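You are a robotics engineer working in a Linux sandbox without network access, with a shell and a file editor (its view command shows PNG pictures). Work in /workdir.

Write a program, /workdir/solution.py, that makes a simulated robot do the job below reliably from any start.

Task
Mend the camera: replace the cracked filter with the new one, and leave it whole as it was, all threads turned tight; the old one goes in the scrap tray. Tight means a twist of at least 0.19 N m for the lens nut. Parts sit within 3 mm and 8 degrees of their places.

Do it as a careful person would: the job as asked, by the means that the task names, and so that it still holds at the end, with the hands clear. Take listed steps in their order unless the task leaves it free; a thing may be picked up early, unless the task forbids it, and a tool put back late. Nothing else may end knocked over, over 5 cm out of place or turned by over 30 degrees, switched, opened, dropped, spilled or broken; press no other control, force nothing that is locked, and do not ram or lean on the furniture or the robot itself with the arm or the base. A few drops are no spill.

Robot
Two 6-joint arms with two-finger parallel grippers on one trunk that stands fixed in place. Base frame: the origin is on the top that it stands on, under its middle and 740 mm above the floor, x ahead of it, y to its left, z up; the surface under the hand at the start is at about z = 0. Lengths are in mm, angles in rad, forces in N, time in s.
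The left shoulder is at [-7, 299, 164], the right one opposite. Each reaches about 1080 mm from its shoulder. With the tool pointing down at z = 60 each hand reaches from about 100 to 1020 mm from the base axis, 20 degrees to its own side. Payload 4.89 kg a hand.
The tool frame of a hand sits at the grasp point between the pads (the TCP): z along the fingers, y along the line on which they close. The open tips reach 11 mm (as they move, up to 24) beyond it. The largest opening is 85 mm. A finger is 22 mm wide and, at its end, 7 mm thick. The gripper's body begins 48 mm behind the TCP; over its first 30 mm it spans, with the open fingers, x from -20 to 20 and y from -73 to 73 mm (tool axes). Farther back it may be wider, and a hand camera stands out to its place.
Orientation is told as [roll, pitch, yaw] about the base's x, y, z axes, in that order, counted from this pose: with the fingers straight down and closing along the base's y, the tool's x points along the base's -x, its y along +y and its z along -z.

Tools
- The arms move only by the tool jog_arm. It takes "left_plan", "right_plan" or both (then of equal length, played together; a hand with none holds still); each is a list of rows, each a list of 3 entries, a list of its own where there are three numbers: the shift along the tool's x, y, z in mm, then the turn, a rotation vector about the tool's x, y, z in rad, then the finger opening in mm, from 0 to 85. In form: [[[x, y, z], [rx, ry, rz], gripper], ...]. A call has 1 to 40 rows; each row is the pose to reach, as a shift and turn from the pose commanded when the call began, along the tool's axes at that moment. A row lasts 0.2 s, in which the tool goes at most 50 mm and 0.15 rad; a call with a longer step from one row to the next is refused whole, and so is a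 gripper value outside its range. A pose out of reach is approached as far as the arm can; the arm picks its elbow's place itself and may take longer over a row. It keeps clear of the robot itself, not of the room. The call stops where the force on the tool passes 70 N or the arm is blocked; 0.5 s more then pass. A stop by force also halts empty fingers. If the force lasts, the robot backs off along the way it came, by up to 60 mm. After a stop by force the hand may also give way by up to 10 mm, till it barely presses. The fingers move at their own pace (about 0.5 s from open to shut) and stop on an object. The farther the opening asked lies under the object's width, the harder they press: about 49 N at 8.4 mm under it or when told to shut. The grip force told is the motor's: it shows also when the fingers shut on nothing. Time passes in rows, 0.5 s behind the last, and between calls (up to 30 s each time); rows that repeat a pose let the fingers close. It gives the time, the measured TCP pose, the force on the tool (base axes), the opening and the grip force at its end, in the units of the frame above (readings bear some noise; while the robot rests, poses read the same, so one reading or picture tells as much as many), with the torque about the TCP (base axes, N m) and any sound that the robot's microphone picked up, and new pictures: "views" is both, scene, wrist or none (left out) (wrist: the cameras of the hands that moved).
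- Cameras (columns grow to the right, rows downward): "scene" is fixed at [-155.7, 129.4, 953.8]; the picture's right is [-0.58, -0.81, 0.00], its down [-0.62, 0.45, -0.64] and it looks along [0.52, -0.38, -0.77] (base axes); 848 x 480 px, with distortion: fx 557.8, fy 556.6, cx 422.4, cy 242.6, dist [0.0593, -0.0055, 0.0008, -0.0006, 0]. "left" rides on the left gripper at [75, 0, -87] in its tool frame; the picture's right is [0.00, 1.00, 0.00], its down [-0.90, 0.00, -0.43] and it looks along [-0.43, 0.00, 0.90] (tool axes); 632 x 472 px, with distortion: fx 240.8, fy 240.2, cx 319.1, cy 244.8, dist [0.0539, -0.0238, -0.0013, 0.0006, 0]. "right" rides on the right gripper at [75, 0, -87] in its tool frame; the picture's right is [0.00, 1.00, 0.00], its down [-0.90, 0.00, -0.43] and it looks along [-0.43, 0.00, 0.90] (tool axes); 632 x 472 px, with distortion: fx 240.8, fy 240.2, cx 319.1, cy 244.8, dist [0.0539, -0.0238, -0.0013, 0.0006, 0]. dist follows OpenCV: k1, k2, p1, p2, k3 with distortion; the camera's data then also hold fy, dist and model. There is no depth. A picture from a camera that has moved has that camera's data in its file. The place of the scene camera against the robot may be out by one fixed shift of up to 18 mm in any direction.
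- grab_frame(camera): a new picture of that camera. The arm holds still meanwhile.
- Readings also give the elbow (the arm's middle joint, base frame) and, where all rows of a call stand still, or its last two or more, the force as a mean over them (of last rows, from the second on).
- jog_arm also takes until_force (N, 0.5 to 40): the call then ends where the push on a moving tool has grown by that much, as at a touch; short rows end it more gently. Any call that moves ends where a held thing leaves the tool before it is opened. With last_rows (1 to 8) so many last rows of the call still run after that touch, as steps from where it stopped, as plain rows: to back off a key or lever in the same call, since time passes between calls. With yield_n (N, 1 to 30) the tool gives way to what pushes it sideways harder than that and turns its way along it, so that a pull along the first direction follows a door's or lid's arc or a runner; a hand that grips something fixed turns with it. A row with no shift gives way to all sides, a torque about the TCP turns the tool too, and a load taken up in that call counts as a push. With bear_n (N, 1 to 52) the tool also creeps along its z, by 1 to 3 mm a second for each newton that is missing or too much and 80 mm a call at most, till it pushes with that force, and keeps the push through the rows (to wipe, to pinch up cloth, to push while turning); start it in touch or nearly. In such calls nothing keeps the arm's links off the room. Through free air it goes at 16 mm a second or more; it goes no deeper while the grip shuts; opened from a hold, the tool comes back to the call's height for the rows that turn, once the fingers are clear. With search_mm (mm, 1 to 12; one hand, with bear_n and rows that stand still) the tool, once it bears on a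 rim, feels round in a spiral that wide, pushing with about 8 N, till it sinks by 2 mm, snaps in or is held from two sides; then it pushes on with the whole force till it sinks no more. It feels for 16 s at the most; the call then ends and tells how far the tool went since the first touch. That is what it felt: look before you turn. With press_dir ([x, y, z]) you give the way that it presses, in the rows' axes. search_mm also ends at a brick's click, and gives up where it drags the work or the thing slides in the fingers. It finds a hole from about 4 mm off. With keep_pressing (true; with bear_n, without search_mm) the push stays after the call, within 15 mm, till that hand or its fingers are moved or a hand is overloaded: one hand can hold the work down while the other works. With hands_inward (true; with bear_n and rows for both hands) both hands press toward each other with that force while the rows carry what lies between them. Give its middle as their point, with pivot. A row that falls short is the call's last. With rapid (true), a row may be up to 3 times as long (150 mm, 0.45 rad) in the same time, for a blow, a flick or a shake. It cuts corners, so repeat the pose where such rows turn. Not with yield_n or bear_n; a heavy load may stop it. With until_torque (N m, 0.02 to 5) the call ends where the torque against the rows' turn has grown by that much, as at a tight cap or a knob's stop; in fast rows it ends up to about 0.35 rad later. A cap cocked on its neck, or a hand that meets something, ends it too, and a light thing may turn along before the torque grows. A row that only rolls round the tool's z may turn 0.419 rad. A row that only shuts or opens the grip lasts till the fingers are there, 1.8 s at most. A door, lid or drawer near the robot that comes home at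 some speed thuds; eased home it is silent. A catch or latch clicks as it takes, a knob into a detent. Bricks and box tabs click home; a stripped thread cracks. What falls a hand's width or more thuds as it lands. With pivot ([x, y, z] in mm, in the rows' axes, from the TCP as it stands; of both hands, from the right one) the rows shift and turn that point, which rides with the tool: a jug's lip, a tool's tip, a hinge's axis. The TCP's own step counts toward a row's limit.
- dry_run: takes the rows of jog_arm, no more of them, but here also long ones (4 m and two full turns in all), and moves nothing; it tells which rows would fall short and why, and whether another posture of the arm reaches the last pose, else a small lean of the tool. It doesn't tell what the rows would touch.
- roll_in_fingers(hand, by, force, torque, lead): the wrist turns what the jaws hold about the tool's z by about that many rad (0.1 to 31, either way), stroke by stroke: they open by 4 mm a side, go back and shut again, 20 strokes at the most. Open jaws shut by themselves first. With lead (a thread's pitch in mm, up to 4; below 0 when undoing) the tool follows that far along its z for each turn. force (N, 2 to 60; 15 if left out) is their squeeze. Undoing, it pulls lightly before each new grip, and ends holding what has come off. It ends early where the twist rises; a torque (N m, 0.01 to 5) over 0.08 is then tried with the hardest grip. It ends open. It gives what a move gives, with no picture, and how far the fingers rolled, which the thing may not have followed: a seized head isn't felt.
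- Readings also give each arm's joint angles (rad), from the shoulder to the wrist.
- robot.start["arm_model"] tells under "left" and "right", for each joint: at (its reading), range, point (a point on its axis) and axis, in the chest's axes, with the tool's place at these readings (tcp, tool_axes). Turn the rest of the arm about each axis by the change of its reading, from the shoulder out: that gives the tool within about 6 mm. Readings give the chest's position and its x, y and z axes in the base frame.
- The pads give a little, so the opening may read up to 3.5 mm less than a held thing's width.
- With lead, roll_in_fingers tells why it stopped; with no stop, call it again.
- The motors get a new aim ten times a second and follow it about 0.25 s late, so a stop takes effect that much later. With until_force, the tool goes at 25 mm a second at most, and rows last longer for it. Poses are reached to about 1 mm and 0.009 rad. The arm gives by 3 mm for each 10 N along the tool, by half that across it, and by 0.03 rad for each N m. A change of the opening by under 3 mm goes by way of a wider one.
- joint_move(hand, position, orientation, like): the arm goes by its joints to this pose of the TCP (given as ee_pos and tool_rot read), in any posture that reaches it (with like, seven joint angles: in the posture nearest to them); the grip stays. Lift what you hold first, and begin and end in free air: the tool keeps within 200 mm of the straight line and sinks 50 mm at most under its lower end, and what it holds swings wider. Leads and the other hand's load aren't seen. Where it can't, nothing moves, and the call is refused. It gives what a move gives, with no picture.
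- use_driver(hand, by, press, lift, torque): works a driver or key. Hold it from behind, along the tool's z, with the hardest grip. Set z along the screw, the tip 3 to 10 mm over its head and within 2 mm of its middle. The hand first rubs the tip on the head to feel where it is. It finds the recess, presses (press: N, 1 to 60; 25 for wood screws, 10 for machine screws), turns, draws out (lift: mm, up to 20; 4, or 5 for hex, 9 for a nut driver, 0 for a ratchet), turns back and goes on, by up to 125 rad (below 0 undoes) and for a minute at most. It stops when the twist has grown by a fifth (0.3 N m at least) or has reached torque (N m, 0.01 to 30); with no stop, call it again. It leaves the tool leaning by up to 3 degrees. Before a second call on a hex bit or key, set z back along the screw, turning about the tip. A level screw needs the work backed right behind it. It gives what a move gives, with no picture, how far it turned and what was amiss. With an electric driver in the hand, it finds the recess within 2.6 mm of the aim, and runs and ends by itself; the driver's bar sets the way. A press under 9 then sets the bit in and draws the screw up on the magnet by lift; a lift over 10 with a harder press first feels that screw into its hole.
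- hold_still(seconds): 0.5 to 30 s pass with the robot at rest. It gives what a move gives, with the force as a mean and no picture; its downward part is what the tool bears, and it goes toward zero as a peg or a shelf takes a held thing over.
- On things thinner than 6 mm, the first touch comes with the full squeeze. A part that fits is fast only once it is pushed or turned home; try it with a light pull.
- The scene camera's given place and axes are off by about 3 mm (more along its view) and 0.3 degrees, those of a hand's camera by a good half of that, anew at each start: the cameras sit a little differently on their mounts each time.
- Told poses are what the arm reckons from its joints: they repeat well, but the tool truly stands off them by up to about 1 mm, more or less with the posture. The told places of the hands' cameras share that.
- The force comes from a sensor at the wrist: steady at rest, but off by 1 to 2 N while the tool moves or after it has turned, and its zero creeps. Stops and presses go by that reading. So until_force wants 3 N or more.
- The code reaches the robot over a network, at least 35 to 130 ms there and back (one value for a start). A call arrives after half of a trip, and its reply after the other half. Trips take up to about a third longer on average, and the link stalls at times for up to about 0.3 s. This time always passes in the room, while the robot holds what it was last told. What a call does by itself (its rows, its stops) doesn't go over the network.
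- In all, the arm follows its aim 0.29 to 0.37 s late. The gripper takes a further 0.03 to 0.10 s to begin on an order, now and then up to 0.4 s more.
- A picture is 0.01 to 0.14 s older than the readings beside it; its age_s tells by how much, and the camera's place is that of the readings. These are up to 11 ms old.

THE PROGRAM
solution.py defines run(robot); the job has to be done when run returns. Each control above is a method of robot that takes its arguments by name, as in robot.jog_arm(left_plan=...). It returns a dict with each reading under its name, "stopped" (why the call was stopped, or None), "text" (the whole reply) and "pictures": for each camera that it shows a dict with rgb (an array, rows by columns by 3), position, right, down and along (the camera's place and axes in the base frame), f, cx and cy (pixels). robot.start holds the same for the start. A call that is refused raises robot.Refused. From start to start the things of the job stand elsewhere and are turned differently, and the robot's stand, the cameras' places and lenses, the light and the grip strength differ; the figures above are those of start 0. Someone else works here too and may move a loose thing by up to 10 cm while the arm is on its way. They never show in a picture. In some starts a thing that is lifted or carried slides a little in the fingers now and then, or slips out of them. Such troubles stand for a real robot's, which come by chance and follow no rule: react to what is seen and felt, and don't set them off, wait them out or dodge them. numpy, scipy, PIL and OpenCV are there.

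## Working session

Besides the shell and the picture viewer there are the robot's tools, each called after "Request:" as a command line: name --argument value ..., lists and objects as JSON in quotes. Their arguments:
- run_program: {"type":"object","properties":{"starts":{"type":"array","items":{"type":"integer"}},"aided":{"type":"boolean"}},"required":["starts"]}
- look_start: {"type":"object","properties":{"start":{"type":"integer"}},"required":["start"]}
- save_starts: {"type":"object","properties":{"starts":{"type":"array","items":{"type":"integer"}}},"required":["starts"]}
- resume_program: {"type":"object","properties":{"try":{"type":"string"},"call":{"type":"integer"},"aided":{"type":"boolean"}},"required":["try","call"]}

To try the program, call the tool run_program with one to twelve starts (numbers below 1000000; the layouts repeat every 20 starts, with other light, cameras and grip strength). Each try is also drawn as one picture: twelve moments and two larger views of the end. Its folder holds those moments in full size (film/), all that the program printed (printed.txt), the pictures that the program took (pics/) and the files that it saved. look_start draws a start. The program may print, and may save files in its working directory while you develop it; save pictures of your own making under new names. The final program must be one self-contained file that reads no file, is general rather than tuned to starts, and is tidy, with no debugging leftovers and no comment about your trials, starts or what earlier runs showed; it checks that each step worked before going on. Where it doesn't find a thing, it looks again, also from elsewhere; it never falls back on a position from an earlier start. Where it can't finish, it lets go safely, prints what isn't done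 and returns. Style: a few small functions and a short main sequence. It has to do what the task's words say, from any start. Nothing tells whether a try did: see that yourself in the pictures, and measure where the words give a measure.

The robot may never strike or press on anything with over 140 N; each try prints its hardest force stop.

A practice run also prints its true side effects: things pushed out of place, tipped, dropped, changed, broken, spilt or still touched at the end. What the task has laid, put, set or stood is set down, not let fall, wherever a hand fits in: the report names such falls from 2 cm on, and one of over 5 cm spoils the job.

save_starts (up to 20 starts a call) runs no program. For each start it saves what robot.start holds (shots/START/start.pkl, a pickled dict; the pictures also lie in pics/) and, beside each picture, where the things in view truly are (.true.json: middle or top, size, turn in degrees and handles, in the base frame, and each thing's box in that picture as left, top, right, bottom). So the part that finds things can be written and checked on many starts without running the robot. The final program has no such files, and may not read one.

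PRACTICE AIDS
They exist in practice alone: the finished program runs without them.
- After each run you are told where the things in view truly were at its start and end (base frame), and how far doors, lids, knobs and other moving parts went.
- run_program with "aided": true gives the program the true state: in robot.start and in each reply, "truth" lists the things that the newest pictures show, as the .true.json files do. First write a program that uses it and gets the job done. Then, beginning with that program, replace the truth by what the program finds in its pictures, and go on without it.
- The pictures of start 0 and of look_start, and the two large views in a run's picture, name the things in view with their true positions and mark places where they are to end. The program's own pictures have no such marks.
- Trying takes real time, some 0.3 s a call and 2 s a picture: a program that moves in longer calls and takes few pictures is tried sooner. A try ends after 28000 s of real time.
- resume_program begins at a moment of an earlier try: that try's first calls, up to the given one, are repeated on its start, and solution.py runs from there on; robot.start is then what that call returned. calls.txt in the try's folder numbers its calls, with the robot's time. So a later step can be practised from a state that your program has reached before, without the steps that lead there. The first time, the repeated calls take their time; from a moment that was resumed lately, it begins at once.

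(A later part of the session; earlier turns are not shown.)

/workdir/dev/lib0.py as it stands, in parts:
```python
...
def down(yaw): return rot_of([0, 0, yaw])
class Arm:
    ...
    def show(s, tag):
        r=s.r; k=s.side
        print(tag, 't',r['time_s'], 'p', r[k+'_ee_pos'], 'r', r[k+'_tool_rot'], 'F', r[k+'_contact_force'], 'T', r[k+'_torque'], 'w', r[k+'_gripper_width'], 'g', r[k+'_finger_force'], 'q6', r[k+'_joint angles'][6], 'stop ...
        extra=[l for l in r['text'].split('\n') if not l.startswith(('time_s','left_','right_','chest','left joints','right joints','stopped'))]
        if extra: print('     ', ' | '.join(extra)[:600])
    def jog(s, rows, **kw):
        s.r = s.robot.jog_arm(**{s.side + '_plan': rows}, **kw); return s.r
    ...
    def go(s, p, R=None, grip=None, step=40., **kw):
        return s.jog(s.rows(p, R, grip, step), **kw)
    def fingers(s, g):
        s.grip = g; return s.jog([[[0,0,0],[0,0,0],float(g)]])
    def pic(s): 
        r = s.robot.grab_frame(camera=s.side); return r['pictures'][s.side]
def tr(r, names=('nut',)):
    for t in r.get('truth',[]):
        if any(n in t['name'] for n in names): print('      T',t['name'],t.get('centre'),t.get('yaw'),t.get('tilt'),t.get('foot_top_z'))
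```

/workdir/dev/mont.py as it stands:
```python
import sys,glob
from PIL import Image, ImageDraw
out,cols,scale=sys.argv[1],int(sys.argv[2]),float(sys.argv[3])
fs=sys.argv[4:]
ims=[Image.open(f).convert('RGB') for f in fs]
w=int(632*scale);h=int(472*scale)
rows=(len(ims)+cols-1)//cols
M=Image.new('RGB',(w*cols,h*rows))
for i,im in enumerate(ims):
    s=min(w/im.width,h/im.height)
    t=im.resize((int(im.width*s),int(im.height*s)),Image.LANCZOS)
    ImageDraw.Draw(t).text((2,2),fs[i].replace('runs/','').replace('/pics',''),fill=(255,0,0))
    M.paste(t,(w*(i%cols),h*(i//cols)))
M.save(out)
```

View /workdir/pics/a.png

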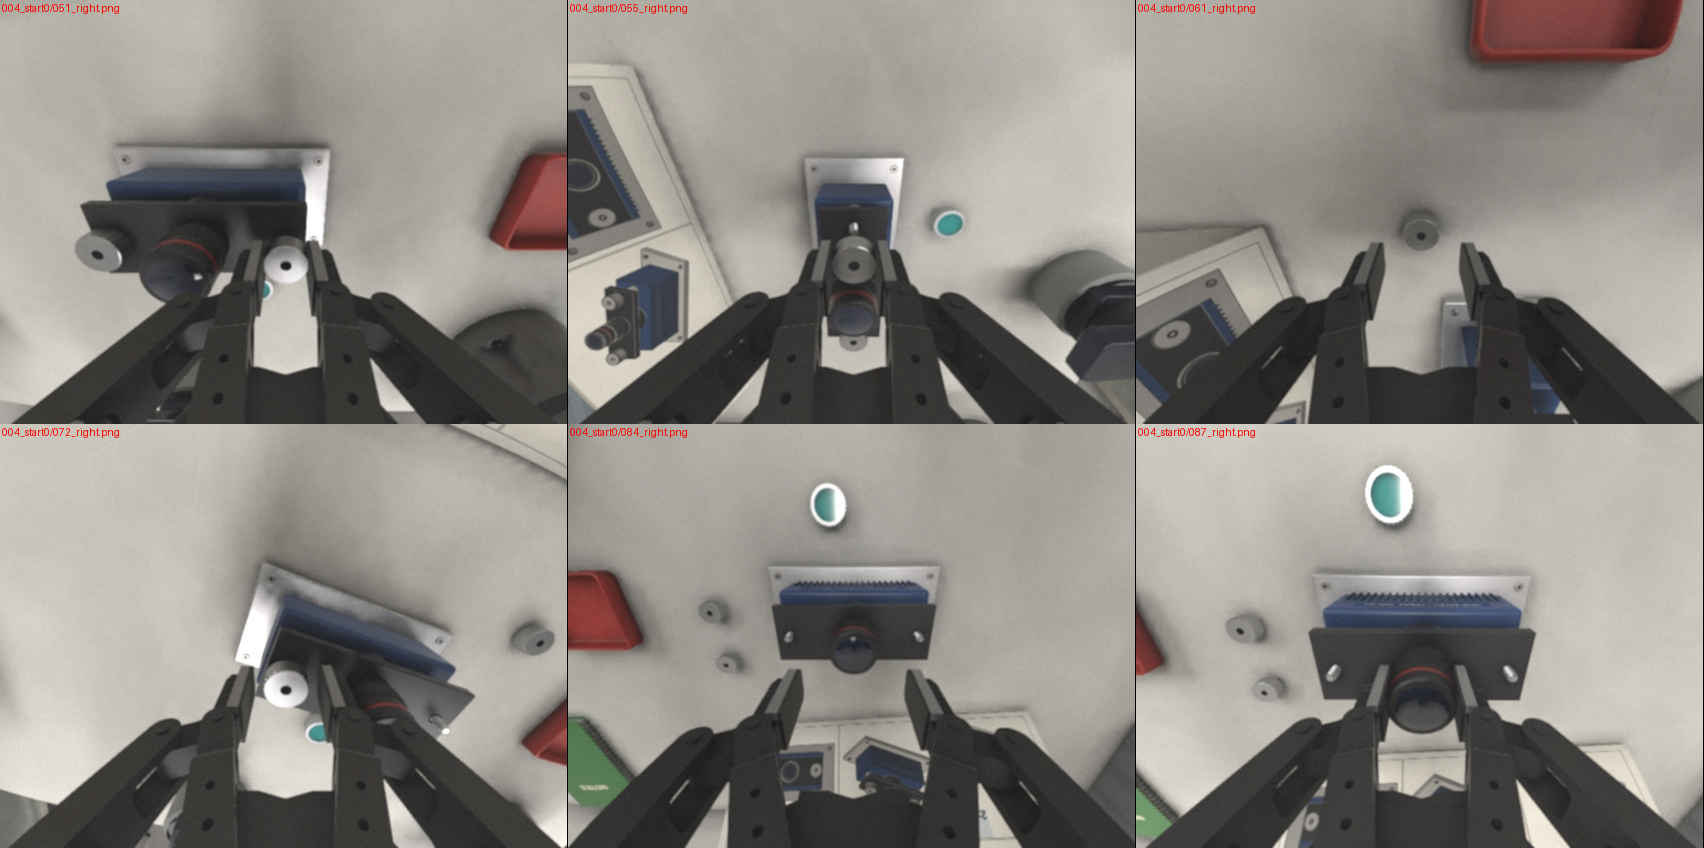

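```bash
cd /workdir; cat > dev/e4.py <<'E'
def run(robot):
    R = Arm(robot,'right'); L = Arm(robot,'left')
    R.grip=26
    def look(names=()):
        r=robot.grab_frame(camera='right'); tr(r,names)
    Rl = Rot.from_euler('x',-np.pi/2*0.72).as_matrix()@down(-np.pi/2)
    L.go([330,300,380],down(-np.pi/2)); L.go([280,90,175],Rl); L.show('L'); L.pic()
    R.r=L.r
    R.go([280,-65,165],down(np.pi/2)); R.show('r'); L.pic()
    L.r=R.r; L.go([400,380,380],down(0)); R.r=L.r
    R.go([280,-65,165],down(0))
    R.go([280,130,165],down(0))
    R.go([280,130,65],down(0))
    R.go([280,130,50],down(0),step=2,until_force=4); R.show('touch')
    R.fingers(60)
    R.go([280,130,110]); look(['block'])
    R.go([280,130,160]); 
    R.go([280,-65,160]); look()
    R.go([280,-65,120],down(np.pi/2),50); look()
    R.go([280,-65,92],down(np.pi/2),44)
    R.go([280,-65,75],down(np.pi/2),44,step=2,until_force=4); R.show('touch body')
    R.go([280,-65,87],down(np.pi/2),44)
    R.fingers(27); R.show('grip old'); look(['cracked'])
    R.go([280,-65,130],step=8,until_force=10); R.show('lift'); look(['cracked'])
    R.go([280,-385,130]); look()
    R.go([280,-385,42]); R.go([280,-385,25],step=2,until_force=4); R.show('touch tray')
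    R.fingers(46); R.go([280,-385,80]); look(['cracked'])
    R.go([280,-385,150]); R.go([280,-65,150]); look()
    R.go([175,-89,150],down(np.pi/2),55); R.go([175,-89,60]); look()
    R.go([175,-89,29]); R.fingers(27); R.show('grip new'); look(['new'])
    R.go([175,-89,135]); R.go([280,-65,135]); R.go([281.5,-65,96]); R.show('over'); look(['new'])
    R.go([281.5,-65,80],step=2,until_force=4); R.show('touch seat'); look(['new'])
    R.jog([[[0,0,0],[0,0,0],27.]]*4,bear_n=8,search_mm=4); R.show('search'); look(['new'])
    R.fingers(46); R.go([280,-65,120]); look(['new'])
    R.go([280,-65,165],down(0),60); R.go([280,130,165]); R.go([280,130,56]); R.fingers(26); R.show('grip lens')
    R.go([280,130,165]); R.go([280,-65,165]); R.go([281,-65,138],down(0)); R.show('over'); look(['block'])
    R.go([281,-65,110],step=2,until_force=4); R.show('touch studs'); look(['block'])
    R.jog([[[0,0,0],[0,0,0],26.]]*4,bear_n=8,search_mm=4); R.show('search'); look(['block'])
    R.fingers(60); R.go([280,-65,165]); look(['block','new'])
    R.go([280,-230,165],down(np.pi/2),45); R.go([280,-231,26]); R.fingers(18); R.show('grip nut')
    R.go([280,-230,140]); R.go([280,-121,140]); R.go([280,-121,123]); R.show('over'); look(['nut'])
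    R.go([280,-121,105],step=2,until_force=4); R.show('touch stud'); look(['nut'])
E
cat dev/lib0.py dev/e4.py > solution.py
```

```text
(no output)
```

Request:
resume_program --try "004_start0" --call 73 --aided true

```text
start 0: the program ran to its end; ended at 578 s after 76 calls; force stops 0; side effects: cr nut is still touched; picture: runs/005_start0/film.png
truly, at the start (base frame, mm): new filter middle [175.0, -89.0, 7.0], turned -114.0 degrees; lens block middle [280.0, -65.0, 89.0], turned -90.0 degrees; lens nut middle [280.0, -9.0, 88.0], turned -90.0 degrees; lens nut middle [280.0, -121.0, 88.0], turned -90.0 degrees; scrap tray top [280.0, -385.0, 4.0], turned -90.0 degrees; leaflet middle [545.0, -15.0, 133.0], turned -86.0 degrees; notebook middle [560.0, -535.0, 7.0], turned -83.0 degrees; masking tape middle [575.0, -800.0, 13.0], turned -90.0 degrees
truly, at the end (base frame, mm): new filter middle [279.0, -65.0, 65.0], turned -120.0 degrees; lens block middle [280.0, -65.0, 89.0], turned -90.0 degrees; lens nut middle [280.0, -121.0, 94.0], turned -179.0 degrees; lens nut middle [350.0, -230.0, 8.0], turned 104.0 degrees; cracked filter middle [280.0, -385.0, 11.0], turned -90.0 degrees; scrap tray top [280.0, -385.0, 4.0], turned -90.0 degrees; leaflet middle [545.0, -15.0, 133.0], turned -86.0 degrees; scrap tray middle [280.0, -385.0, 11.0], turned -90.0 degrees; parts bin middle [570.0, 435.0, 63.0], turned -90.0 degrees
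5.0, 68.0] -121.0 1 [61.0, 76.0]
search t 542.5 p [279.7, -64.9, 87.0] r [-0.014, -0.002, 1.59] F [1.2, 0.6, 1.2] T [-0.1, 0.03, -0.01] w 33.5 g 28.0 q6 -0.895 stop stopped in row 4 (right hand): it sank and bears again, or is held from two sides; the commanded pose is now the measured one
      the right tool went since the first touch: [-1.9, 0.3, -2.9]
      T new filter [279.0, -65.0, 65.0] -120.0 1 [58.0, 72.0]
      T new filter [279.0, -65.0, 65.0] -120.0 0 [58.0, 72.0]
grip lens t 552.1 p [279.6, 130.1, 56.2] r [0.0, -0.003, -0.002] F [0.3, 1.2, 4.1] T [-0.17, 0.04, 0.01] w 36.0 g 41.7 q6 0.967 stop None
over t 556.2 p [281.2, -64.9, 137.6] r [0.004, 0.005, 0.007] F [0.7, 1.6, 1.4] T [-0.2, 0.14, 0.02] w 36.0 g 42.3 q6 0.679 stop None
      T lens block [282.0, -65.0, 111.0] -90.0 0 [81.0, 141.0]
touch studs t 558.9 p [280.5, -65.4, 123.1] r [0.003, 0.005, 0.005] F [0.4, -0.7, -1.6] T [0.05, 0.14, -0.04] w 36.0 g 41.7 q6 0.679 stop stopped in row 10 (right hand): the force on the tool changed by as much as was asked; the commanded pose now lies on the row's line, as far along as the tool got
      T lens block [281.0, -65.0, 97.0] -90.0 1 [67.0, 127.0]
search t 562.6 p [279.0, -65.6, 115.2] r [0.005, 0.0, 0.007] F [0.5, -0.5, -2.3] T [0.08, 0.08, -0.01] w 36.0 g 41.7 q6 0.681 stop stopped in row 4 (right hand): it sank and bears again, or is held from two sides; the commanded pose is now the measured one
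      the right tool went since the first touch: [-1.6, -0.8, -7.3]
      T lens block [279.0, -65.0, 89.0] -90.0 0 [59.0, 118.0]
      T new filter [279.0, -65.0, 65.0] -120.0 0 [58.0, 72.0]
      T lens block [280.0, -65.0, 89.0] -90.0 0 [59.0, 118.0]
grip nut t 571.5 p [279.9, -230.4, 26.1] r [0.0, 0.001, 1.569] F [-0.2, -1.3, -3.2] T [0.16, -0.07, -0.03] w 25.6 g 34.1 q6 -1.337 stop None
over t 575.1 p [280.4, -121.3, 123.4] r [0.0, 0.001, 1.569] F [0.1, -0.4, -3.5] T [0.04, 0.0, -0.01] w 25.6 g 34.4 q6 -1.004 stop None
      T lens nut [280.0, -122.0, 105.0] 180.0 1 [97.0, 113.0]
      T lens nut [350.0, -230.0, 8.0] 104.0 0 [0.0, 15.0]
touch stud t 577.4 p [280.3, -120.7, 112.5] r [0.0, 0.0, 1.569] F [0.4, -0.1, 0.2] T [0.08, 0.08, 0.0] w 25.6 g 33.5 q6 -1.002 stop stopped in row 8 (right hand): the force on the tool changed by as much as was asked; the commanded pose now lies on the row's line, as far along as the tool got
      T lens nut [280.0, -121.0, 94.0] -179.0 0 [86.0, 101.0]
      T lens nut [350.0, -230.0, 8.0] 104.0 0 [0.0, 15.0]
```

```bash
cd /workdir; cut -c1-200 runs/005_start0/printed.txt | head -22; tail -2 runs/005_start0/calls.txt; ls runs/005_start0/pics/*.png | xargs -n1 basename | tr '\n' ' '; python3 dev/mont.py pics/a.png 3 0.9 $(ls runs/005_start0/pics/*.png | sed -n '2,4p;6,7p;10,11p;13p;16p')
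```

```text
L t 480.9 p [278.6, 90.0, 175.3] r [-0.016, -1.127, -1.557] F [3.2, 1.0, 0.6] T [-0.07, 0.18, -0.38] w 85.3 g 0.1 q6 -1.819 stop None
r t 484.2 p [279.9, -64.9, 165.2] r [0.0, 0.003, 1.567] F [0.4, -0.1, -5.0] T [0.01, 0.04, -0.02] w 36.0 g 40.6 q6 -0.876 stop None
touch t 496.5 p [279.7, 130.4, 55.5] r [0.0, -0.002, 0.0] F [-1.5, 0.4, -2.2] T [-0.07, -0.21, 0.01] w 36.0 g 41.5 q6 0.963 stop stopped in row 8 (right hand): the force on the tool changed by as much
      T lens block [280.0, 130.0, 30.0] -90.0 0 [0.0, 59.0]
touch body t 508.4 p [280.2, -64.9, 80.2] r [0.002, 0.002, 1.569] F [0.6, 0.0, -0.1] T [0.02, 0.09, 0.01] w 43.9 g 0.0 q6 -0.88 stop stopped in row 9 (right hand): the force on the tool changed by as 
grip old t 510.5 p [280.0, -65.0, 87.0] r [-0.01, 0.0, 1.569] F [-0.5, 0.2, -0.3] T [-0.02, -0.07, -0.02] w 33.8 g 28.9 q6 -0.876 stop None
      T cracked filter [280.0, -65.0, 65.0] -90.0 0 [58.0, 72.0]
lift t 513.0 p [280.1, -64.7, 130.0] r [-0.01, 0.0, 1.569] F [0.8, 0.1, -0.1] T [-0.02, 0.1, -0.01] w 33.8 g 28.8 q6 -0.874 stop None
      T cracked filter [280.0, -65.0, 108.0] -90.0 0 [101.0, 115.0]
touch tray t 518.4 p [280.1, -384.8, 57.7] r [-0.01, 0.0, 1.569] F [0.1, -0.2, -0.2] T [0.03, 0.01, 0.01] w 33.8 g 28.7 q6 -2.063 stop None
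      right hand out of reach, approached as far as the arm can: row 2 (row 2: the arm would meet the robot's body; short by 3.0 mm and 0.0 rad)
      T cracked filter [280.0, -385.0, 11.0] -90.0 0 [4.0, 18.0]
grip new t 529.6 p [175.3, -89.2, 28.8] r [0.005, -0.004, 1.574] F [0.8, 0.5, 0.1] T [-0.07, 0.13, 0.0] w 33.8 g 29.2 q6 -0.737 stop None
      T new filter [175.0, -89.0, 7.0] -114.0 0 [0.0, 14.0]
over t 533.4 p [281.2, -65.6, 96.6] r [0.005, -0.004, 1.574] F [0.1, -1.2, -0.3] T [0.16, 0.02, 0.01] w 33.5 g 28.7 q6 -0.892 stop None
      T new filter [281.0, -65.0, 75.0] -121.0 1 [67.0, 82.0]
touch seat t 535.2 p [281.5, -65.3, 90.1] r [0.005, -0.004, 1.574] F [0.4, 0.0, 1.0] T [0.04, 0.14, 0.0] w 33.5 g 28.3 q6 -0.892 stop stopped in row 6 (right hand): the force on the tool changed by as
      T new filter [281.0, -65.0, 68.0] -121.0 1 [61.0, 76.0]
search t 542.5 p [279.7, -64.9, 87.0] r [-0.014, -0.002, 1.59] F [1.2, 0.6, 1.2] T [-0.1, 0.03, -0.01] w 33.5 g 28.0 q6 -0.895 stop stopped in row 4 (right hand): it sank and bears again, or is held f
      the right tool went since the first touch: [-1.9, 0.3, -2.9]
      T new filter [279.0, -65.0, 65.0] -120.0 1 [58.0, 72.0]
      T new filter [279.0, -65.0, 65.0] -120.0 0 [58.0, 72.0]
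148 577.4 s jog_arm
149 577.5 s grab_frame
092_scene.png 095_left.png 097_left.png 105_right.png 109_right.png 111_right.png 116_right.png 118_right.png 120_right.png 125_right.png 128_right.png 131_right.png 135_right.png 139_right.png 141_right.png 143_right.png 146_right.png 154_right.png 157_right.png 159_right.png 162_right.png 169_right.png 171_right.png 
```

View /workdir/pics/a.png

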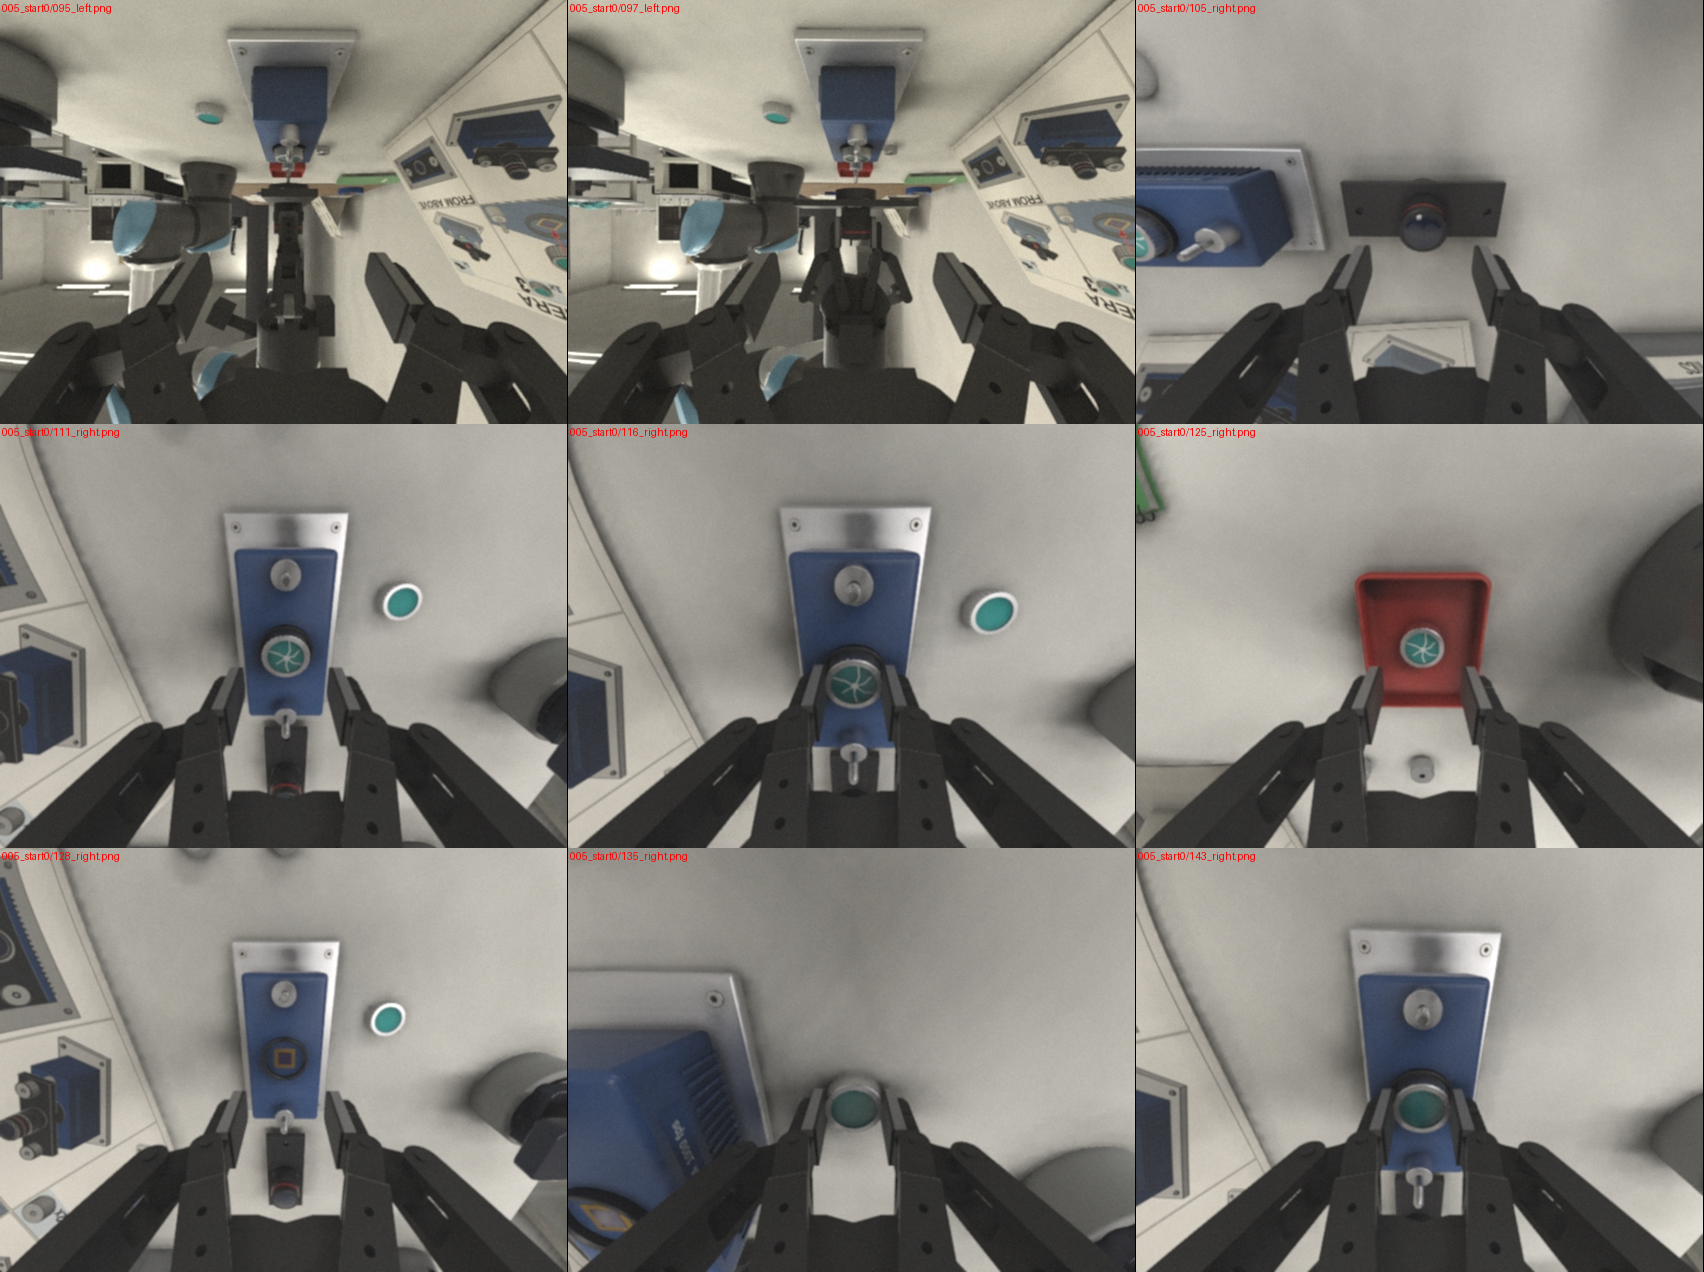

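```bash
cd /workdir; cat > dev/e5.py <<'E'
import time
def run(robot):
    R = Arm(robot,'right'); L = Arm(robot,'left')
    R.grip=18
    def look(names=()):
        r=robot.grab_frame(camera='right'); tr(r,names)
    for i in range(5):
        R.r=robot.roll_in_fingers(hand='right',by=31,force=15,lead=1.0,torque=0.25); R.show('roll'); look(['nut'])
        if R.r['stopped']: break
    R.r=robot.hold_still(seconds=1); R.show('still')
    R.fingers(0); R.show('shut')
    R.r=robot.hold_still(seconds=1); R.show('still')
    for i in range(8):
        R.jog([[[0,0,0],[0,0,0.01],0.]]*3); R.show('tw')
        if abs(R.r['right_torque'][2])>0.3: break
    look(['nut'])
    R.fingers(40); R.show('open')
    R.go([280,-121,200]); R.go([400,-450,380],down(0))
    L.r=R.r
    t=time.time()
    res={}
    for A,yaws in ((R,(0,90,180,-90)),(L,(0,90,-180,-90))):
        for yaw in yaws:
            print(A.side,yaw)
            sg=1 if A is L else -1
            for x in range(400,-1,-50):
                line=''
                for y in range(350,-351,-50):
                    if np.hypot(x-60,y-420*sg)>350 and np.hypot(x,y)>200 and x>100: line+=' '; continue
                    w=[0,0,-np.radians(yaw)]
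                    row=[(A.rot.T@(np.array([x,y,26.])-A.pos)).tolist(),w,50.]
                    r=robot.dry_run(**{A.side+'_plan':[row]})
                    res[A.side,yaw,x,y]=r['text']
                    line+='.' if 'every row' in r['text'] else '#'
                print('%4d'%x,line)
    pickle.dump(res,open('reach.pkl','wb'))
    print(time.time()-t)
E
cat dev/lib0.py dev/e5.py > solution.py
```

```text
(no output)
```

Request:
resume_program --try "005_start0" --call 149 --aided true

```text
start 0: the program ran to its end; ended at 806 s after 620 calls; force stops 0; side effects: none; picture: runs/006_start0/film.png
truly, at the start (base frame, mm): new filter middle [175.0, -89.0, 7.0], turned -114.0 degrees; lens block middle [280.0, -65.0, 89.0], turned -90.0 degrees; lens nut middle [280.0, -9.0, 88.0], turned -90.0 degrees; lens nut middle [280.0, -121.0, 88.0], turned -90.0 degrees; scrap tray top [280.0, -385.0, 4.0], turned -90.0 degrees; leaflet middle [545.0, -15.0, 133.0], turned -86.0 degrees; notebook middle [560.0, -535.0, 7.0], turned -83.0 degrees; masking tape middle [575.0, -800.0, 13.0], turned -90.0 degrees
truly, at the end (base frame, mm): new filter middle [279.0, -65.0, 65.0], turned -114.0 degrees; lens block middle [280.0, -66.0, 89.0], turned -90.0 degrees; lens nut middle [280.0, -121.0, 88.0], turned 155.0 degrees; lens nut middle [350.0, -230.0, 8.0], turned 104.0 degrees; cracked filter middle [280.0, -385.0, 11.0], turned -90.0 degrees; scrap tray top [280.0, -385.0, 4.0], turned -90.0 degrees; parts bin middle [570.0, 435.0, 63.0], turned -90.0 degrees; scrap tray middle [280.0, -385.0, 11.0], turned -90.0 degrees; notebook middle [560.0, -535.0, 7.0], turned -83.0 degrees
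5.5] r [0.002, -0.007, 0.89] F [1.5, -1.2, 0.9] T [0.0, 0.11, 0.14] w 24.8 g 48.5 q6 -0.328 stop None
tw t 745.6 p [280.2, -121.3, 105.5] r [0.002, -0.009, 0.885] F [0.0, -1.1, 1.7] T [0.22, 0.17, 0.04] w 24.8 g 48.9 q6 -0.321 stop None
tw t 746.9 p [280.2, -121.4, 105.4] r [0.002, -0.009, 0.871] F [-0.1, -0.7, 2.4] T [-0.09, -0.05, 0.21] w 24.8 g 48.8 q6 -0.309 stop None
tw t 748.5 p [280.1, -121.4, 105.4] r [0.002, -0.009, 0.866] F [1.0, 0.2, 0.6] T [-0.03, 0.16, 0.24] w 24.8 g 48.9 q6 -0.302 stop None
tw t 749.8 p [280.1, -121.4, 105.4] r [0.002, -0.009, 0.854] F [0.1, 0.1, 0.0] T [0.06, -0.07, 0.31] w 24.8 g 49.1 q6 -0.29 stop None
      T lens nut [280.0, -121.0, 88.0] 155.0 0 [80.0, 95.0]
      T lens nut [350.0, -230.0, 8.0] 104.0 0 [0.0, 15.0]
open t 751.0 p [280.1, -121.4, 105.4] r [0.002, -0.009, 0.852] F [0.0, -0.2, 0.9] T [0.03, 0.0, -0.01] w 39.6 g 0.0 q6 -0.288 stop None
right 0
 400               .
 350             ...
 300            ....
 250           ...##
 200        . ...###
 150      ......####
 100 ####...#...####
  50 ####..###.#####
   0 #########.#####
right 90
 400               .
 350             ...
 300            ....
 250           ...##
 200        . ...###
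 150      ......####
 100 ####...#...####
  50 ####..###..####
   0 #########.#####
right 180
 400               #
 350             .##
 300            ..##
 250           ...##
 200        . ...###
 150      ......####
 100 ####.......####
  50 ####..###..####
   0 #########.#####
right -90
 400               .
 350             ...
 300            ....
 250           ...##
 200        . ...###
 150      ......####
 100 #####..#...####
  50 #####.###..####
   0 ###############
left 0
 400 .              
 350 ...            
 300 ....           
 250 ##...          
 200 ###... .       
 150 ####......     
 100 ####...#...####
  50 ####..###..####
   0 ####.######.###
left 90
 400 .              
 350 ...            
 300 ....           
 250 ##...          
 200 ###... .       
 150 ####......     
 100 ####...#..#####
  50 ####..####.####
   0 ###########.###
left -180
 400 #              
 350 ##.            
 300 ##..           
 250 ##...          
 200 ###... .       
 150 ####......     
 100 ####.......####
  50 ####..###..####
   0 ###########.###
left -90
 400 .              
 350 ...            
 300 ....           
 250 ##...          
 200 ###... .       
 150 ####......     
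 100 ####...#...####
  50 ####..###..####
   0 ####..#####.###
122.70125889778137
```

```bash
cd /workdir; cut -c1-300 runs/006_start0/printed.txt | grep -v "nut .350"| head -22; ls runs/006_start0; python3 - <<'E'
import pickle,glob,re,collections
f=glob.glob('/workdir/runs/006_start0/**/reach.pkl',recursive=True)[0]
r=pickle.load(open(f,'rb'))
c=collections.defaultdict(list)
for k,v in r.items():
    c[re.sub(r'-?[\d.]+','N',v)].append((k,v))
for k,v in c.items(): print(len(v),v[len(v)//2][0],v[len(v)//2][1][:400].replace('\n',' | '))
for k in [('right',0,100,0),('right',0,100,200),('right',0,50,50),('left',0,50,-250),('left',0,100,-200),('right',0,250,-300),('right',0,50,-200),('right',0,50,-250)]: print(k,r[k][:300].replace('\n',' | '))
E
```

```text
roll t 640.8 p [280.6, -121.1, 109.1] r [-0.011, 0.002, -2.105] F [0.5, 1.7, 6.1] T [-0.2, 0.12, 0.04] w 38.5 g 0.0 q6 2.663 stop None
      fingers rolled: 19.373 | strokes: 7
      T lens nut [280.0, -121.0, 91.0] 150.0 0 [83.0, 98.0]
roll t 702.7 p [280.4, -121.2, 106.6] r [0.0, 0.012, -2.101] F [1.0, 1.4, 7.3] T [-0.16, 0.19, 0.04] w 38.5 g 0.0 q6 2.663 stop None
      fingers rolled: 15.708 | strokes: 6
      T lens nut [280.0, -121.0, 88.0] -30.0 0 [81.0, 96.0]
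roll t 735.8 p [280.2, -121.3, 105.4] r [0.002, -0.007, 0.918] F [0.5, 0.3, 0.9] T [-0.04, 0.07, 0.01] w 38.9 g 0.1 q6 -0.356 stop the twist at the wrist rose to the torque asked for
      fingers rolled: 3.159 | strokes: 4
      T lens nut [280.0, -121.0, 88.0] 157.0 0 [80.0, 95.0]
still t 737.5 p [280.2, -121.3, 105.4] r [0.002, -0.007, 0.918] F [0.0, -0.1, 0.6] T [0.02, 0.0, 0.01] w 38.9 g 0.0 q6 -0.356 stop None
shut t 738.7 p [280.2, -121.3, 105.6] r [0.002, -0.007, 0.918] F [-0.1, 0.0, 1.8] T [-0.05, -0.15, 0.12] w 24.8 g 48.9 q6 -0.356 stop None
still t 740.2 p [280.2, -121.3, 105.5] r [0.002, -0.007, 0.918] F [-0.1, -0.4, 0.6] T [0.2, 0.1, 0.01] w 24.8 g 49.3 q6 -0.356 stop None
tw t 741.6 p [280.2, -121.3, 105.5] r [0.002, -0.007, 0.913] F [0.5, -0.2, 0.7] T [-0.1, -0.13, 0.15] w 24.8 g 49.1 q6 -0.351 stop None
tw t 742.9 p [280.2, -121.3, 105.5] r [0.002, -0.007, 0.904] F [0.5, 0.4, 1.5] T [0.09, 0.06, 0.16] w 24.8 g 49.0 q6 -0.342 stop None
tw t 744.3 p [280.2, -121.3, 105.5] r [0.002, -0.007, 0.89] F [1.5, -1.2, 0.9] T [0.0, 0.11, 0.14] w 24.8 g 48.5 q6 -0.328 stop None
tw t 745.6 p [280.2, -121.3, 105.5] r [0.002, -0.009, 0.885] F [0.0, -1.1, 1.7] T [0.22, 0.17, 0.04] w 24.8 g 48.9 q6 -0.321 stop None
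tw t 746.9 p [280.2, -121.4, 105.4] r [0.002, -0.009, 0.871] F [-0.1, -0.7, 2.4] T [-0.09, -0.05, 0.21] w 24.8 g 48.8 q6 -0.309 stop None
tw t 748.5 p [280.1, -121.4, 105.4] r [0.002, -0.009, 0.866] F [1.0, 0.2, 0.6] T [-0.03, 0.16, 0.24] w 24.8 g 48.9 q6 -0.302 stop None
tw t 749.8 p [280.1, -121.4, 105.4] r [0.002, -0.009, 0.854] F [0.1, 0.1, 0.0] T [0.06, -0.07, 0.31] w 24.8 g 49.1 q6 -0.29 stop None
      T lens nut [280.0, -121.0, 88.0] 155.0 0 [80.0, 95.0]
open t 751.0 p [280.1, -121.4, 105.4] r [0.002, -0.009, 0.852] F [0.0, -0.2, 0.9] T [0.03, 0.0, -0.01] w 39.6 g 0.0 q6 -0.288 stop None
right 0
calls.txt
film
film.png
pics
printed.txt
reach.pkl
solution.py
245 ('left', 0, 350, 300) every row is in reach
70 ('right', 180, 250, -300) right hand would fall short: row 1 (row 1: the arm would meet the robot's body; short by 29.0 mm and 0.227 rad; no clear posture reaches the last pose from here; it does with the tool turned by [0.0, -0.262, 0.0] rad about the base axes)
48 ('right', 90, 0, -350) right hand would fall short: row 1 (row 1: the arm would meet the robot's body; short by 312.0 mm and 0.908 rad; no clear posture reaches the last pose from here)
36 ('right', 180, 100, 250) right hand would fall short: row 1 (row 1: the arm would meet the other arm; short by 106.0 mm and 0.401 rad; no clear posture reaches the last pose from here)
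11 ('right', 90, 0, 250) right hand would fall short: row 1 (row 1: the arm would meet the other arm; short by 136.0 mm and 0.244 rad; no clear posture reaches the last pose from here; it does with the tool turned by [0.192, -0.192, 0.0] rad about the base axes)
9 ('right', 90, 0, -150) right hand would fall short: row 1 (row 1: the arm would meet the robot's body; short by 273.0 mm and 0.698 rad; another posture of the arm reaches the last pose)
6 ('right', 180, 300, -300) right hand would fall short: row 1 (row 1: joint 6 at its end (1 is at the shoulder); short by 18.0 mm and 0.157 rad; another posture of the arm reaches the last pose)
71 ('left', 90, 0, -50) left hand would fall short: row 1 (row 1: the arm would meet the robot's body; short by 121.0 mm and 0.279 rad; no clear posture reaches the last pose from here; it does with the tool turned by [0.367, 0.367, 0.0] rad about the base axes)
48 ('left', -180, 100, 350) left hand would fall short: row 1 (row 1: the arm would meet the robot's body; short by 218.0 mm and 1.484 rad; no clear posture reaches the last pose from here)
14 ('left', -180, 100, -200) left hand would fall short: row 1 (row 1: the arm would meet the other arm; short by 65.0 mm and 0.279 rad; no clear posture reaches the last pose from here; it does with the tool turned by [-0.524, 0.0, 0.0] rad about the base axes)
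31 ('left', 90, 0, -350) left hand would fall short: row 1 (row 1: the arm would meet the other arm; short by 288.0 mm and 0.506 rad; no clear posture reaches the last pose from here)
5 ('left', 90, 0, 150) left hand would fall short: row 1 (row 1: the arm would meet the robot's body; short by 226.0 mm and 0.611 rad; another posture of the arm reaches the last pose)
5 ('left', -180, 350, 300) left hand would fall short: row 1 (row 1: joint 6 at its end (1 is at the shoulder); short by 15.0 mm and 0.14 rad; another posture of the arm reaches the last pose)
1 ('left', -180, 300, 350) left hand would fall short: row 1 (row 1: joint 6 at its end (1 is at the shoulder); short by 41.0 mm and 0.349 rad; no clear posture reaches the last pose from here; it does with the tool turned by [0.262, 0.0, 0.0] rad about the base axes)
('right', 0, 100, 0) right hand would fall short: row 1 (row 1: the arm would meet the robot's body; short by 15.0 mm and 0.0 rad; no clear posture reaches the last pose from here; it does with the tool turned by [-0.192, 0.192, 0.0] rad about the base axes)
('right', 0, 100, 200) right hand would fall short: row 1 (row 1: the arm would meet the other arm; short by 62.0 mm and 0.0 rad; no clear posture reaches the last pose from here)
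('right', 0, 50, 50) right hand would fall short: row 1 (row 1: the arm would meet the robot's body; short by 95.0 mm and 0.0 rad; no clear posture reaches the last pose from here)
('left', 0, 50, -250) left hand would fall short: row 1 (row 1: the arm would meet the other arm; short by 143.0 mm and 0.0 rad; no clear posture reaches the last pose from here)
('left', 0, 100, -200) left hand would fall short: row 1 (row 1: the arm would meet the other arm; short by 63.0 mm and 0.0 rad; no clear posture reaches the last pose from here; it does with the tool turned by [-0.524, 0.0, 0.0] rad about the base axes)
('right', 0, 250, -300) right hand would fall short: row 1 (row 1: the arm would meet the robot's body; short by 32.0 mm and 0.0 rad; no clear posture reaches the last pose from here; it does with the tool turned by [-0.262, 0.0, 0.0] rad about the base axes)
('right', 0, 50, -200) right hand would fall short: row 1 (row 1: the arm would meet the robot's body; short by 213.0 mm and 0.0 rad; no clear posture reaches the last pose from here; it does with the tool turned by [-0.262, 0.0, 0.0] rad about the base axes)
('right', 0, 50, -250) right hand would fall short: row 1 (row 1: the arm would meet the robot's body; short by 255.0 mm and 0.0 rad; no clear posture reaches the last pose from here; it does with the tool turned by [0.0, -0.262, 0.0] rad about the base axes)
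```

```bash
cd /workdir; cat > dev/v.py <<'E'
import json, numpy as np, cv2
from PIL import Image
def load(f):
    f=f[:-4] if f.endswith('.png') else f
    d=json.load(open(f+'.json'))
    for k in ('position','right','down','along','dist'): d[k]=np.array(d[k],float)
    d['rgb']=np.array(Image.open(f+'.png').convert('RGB')); return d
def project(p,P):
    q=np.asarray(P,float)-p['position']; z=np.maximum(q@p['along'],1e-3)
    x,y=q@p['right']/z,q@p['down']/z
    k1,k2,p1,p2,k3=p['dist']; r=np.minimum(x*x+y*y,3)
    g=1+r*(k1+r*(k2+r*k3))
    return np.stack([p['f']*(x*g+2*p1*x*y+p2*(r+2*x*x))+p['cx'],p['fy']*(y*g+p1*(r+2*y*y)+2*p2*x*y)+p['cy']],-1)
def plane(p,o,a,b,ra,rb,res,grid=10):
    A,B=np.meshgrid(np.arange(*ra,res),np.arange(*rb,res))
    P=np.array(o,float)+A[...,None]*np.array(a,float)+B[...,None]*np.array(b,float)
    uv=project(p,P).astype(np.float32)
    im=cv2.remap(p['rgb'],uv[...,0],uv[...,1],cv2.INTER_CUBIC)
    if grid:
        for u in range(int(np.ceil(ra[0]/grid))*grid,ra[1],grid):
            for v in range(int(np.ceil(rb[0]/grid))*grid,rb[1],grid):
                c=(255,0,0) if (u==0 or v==0) else (0,255,0) if (u%50==0 or v%50==0) else (255,255,0)
                cv2.circle(im,(int(round((u-ra[0])/res)),int(round((v-rb[0])/res))),1,c,-1)
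    return im
def save(ims,f='pics/a.png',cols=None):
    cols=cols or len(ims); h=max(i.shape[0] for i in ims); w=max(i.shape[1] for i in ims)
    M=np.zeros((h*((len(ims)+cols-1)//cols),w*cols,3),np.uint8)
    for k,i in enumerate(ims):
        if i.ndim==2: i=np.dstack([i]*3)
        M[k//cols*h:k//cols*h+i.shape[0],k%cols*w:k%cols*w+i.shape[1]]=np.clip(i,0,255)
    Image.fromarray(M).save(f)
E
python3 - <<'E'
import sys; sys.path.insert(0,'dev')
from v import *
g=lambda im:(255*(im/255.)**0.6).astype(np.uint8)
a=plane(load('runs/005_start0/pics/095_left'),[279.6,-65,160.1],[1,0,0],[0,0,-1],(-130,90),(-170,110),0.4)
b=plane(load('runs/005_start0/pics/097_left'),[279.9,-65,165.2],[1,0,0],[0,0,-1],(-110,110),(-170,110),0.4)
c=plane(load('runs/005_start0/pics/097_left'),[280,-9,0],[1,0,0],[0,0,-1],(-40,40),(-120,20),0.2)
save([g(a),g(b),g(c)])
E
```

```text
(no output)
```

View /workdir/pics/a.png

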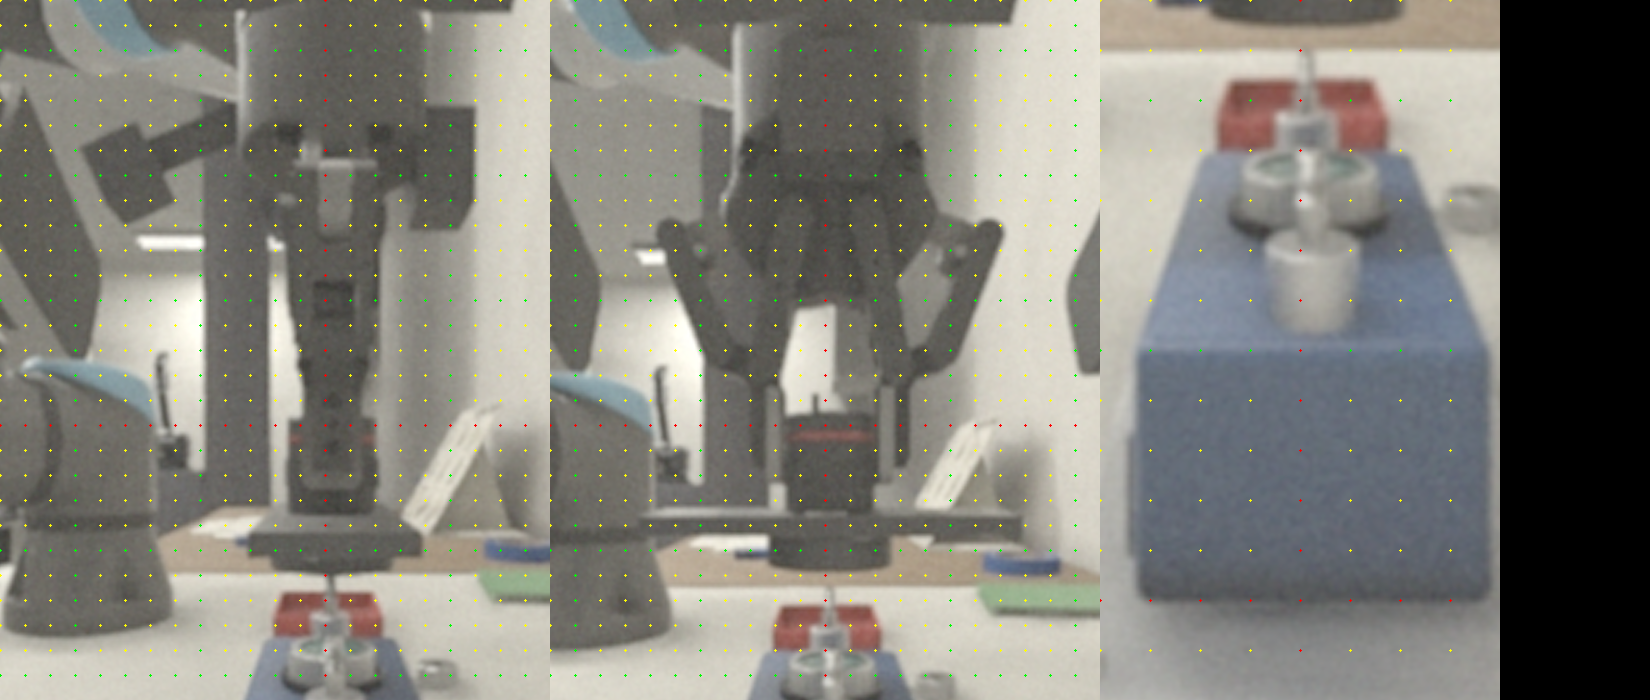

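```bash
cd /workdir; python3 - <<'E'
import sys; sys.path.insert(0,'dev')
from v import *
ims=[]
for s,c,z in ((1,'scene',-740),(13,'scene',-740),(1,'scene',0)):
    ims.append(plane(load(f'shots/{s}/pics/000_{c}'),[0,0,z],[0,-1,0],[-1,0,0],(-1600,1000),(-1000,1000),5,grid=100))
ims.append(cv2.resize(load('shots/1/pics/000_left')['rgb'],(520,388)))
ims.append(cv2.resize(load('shots/7/pics/000_left')['rgb'],(520,388)))
ims.append(cv2.resize(load('shots/14/pics/000_right')['rgb'],(520,388)))
save(ims,cols=3)
E
```

```text
(no output)
```

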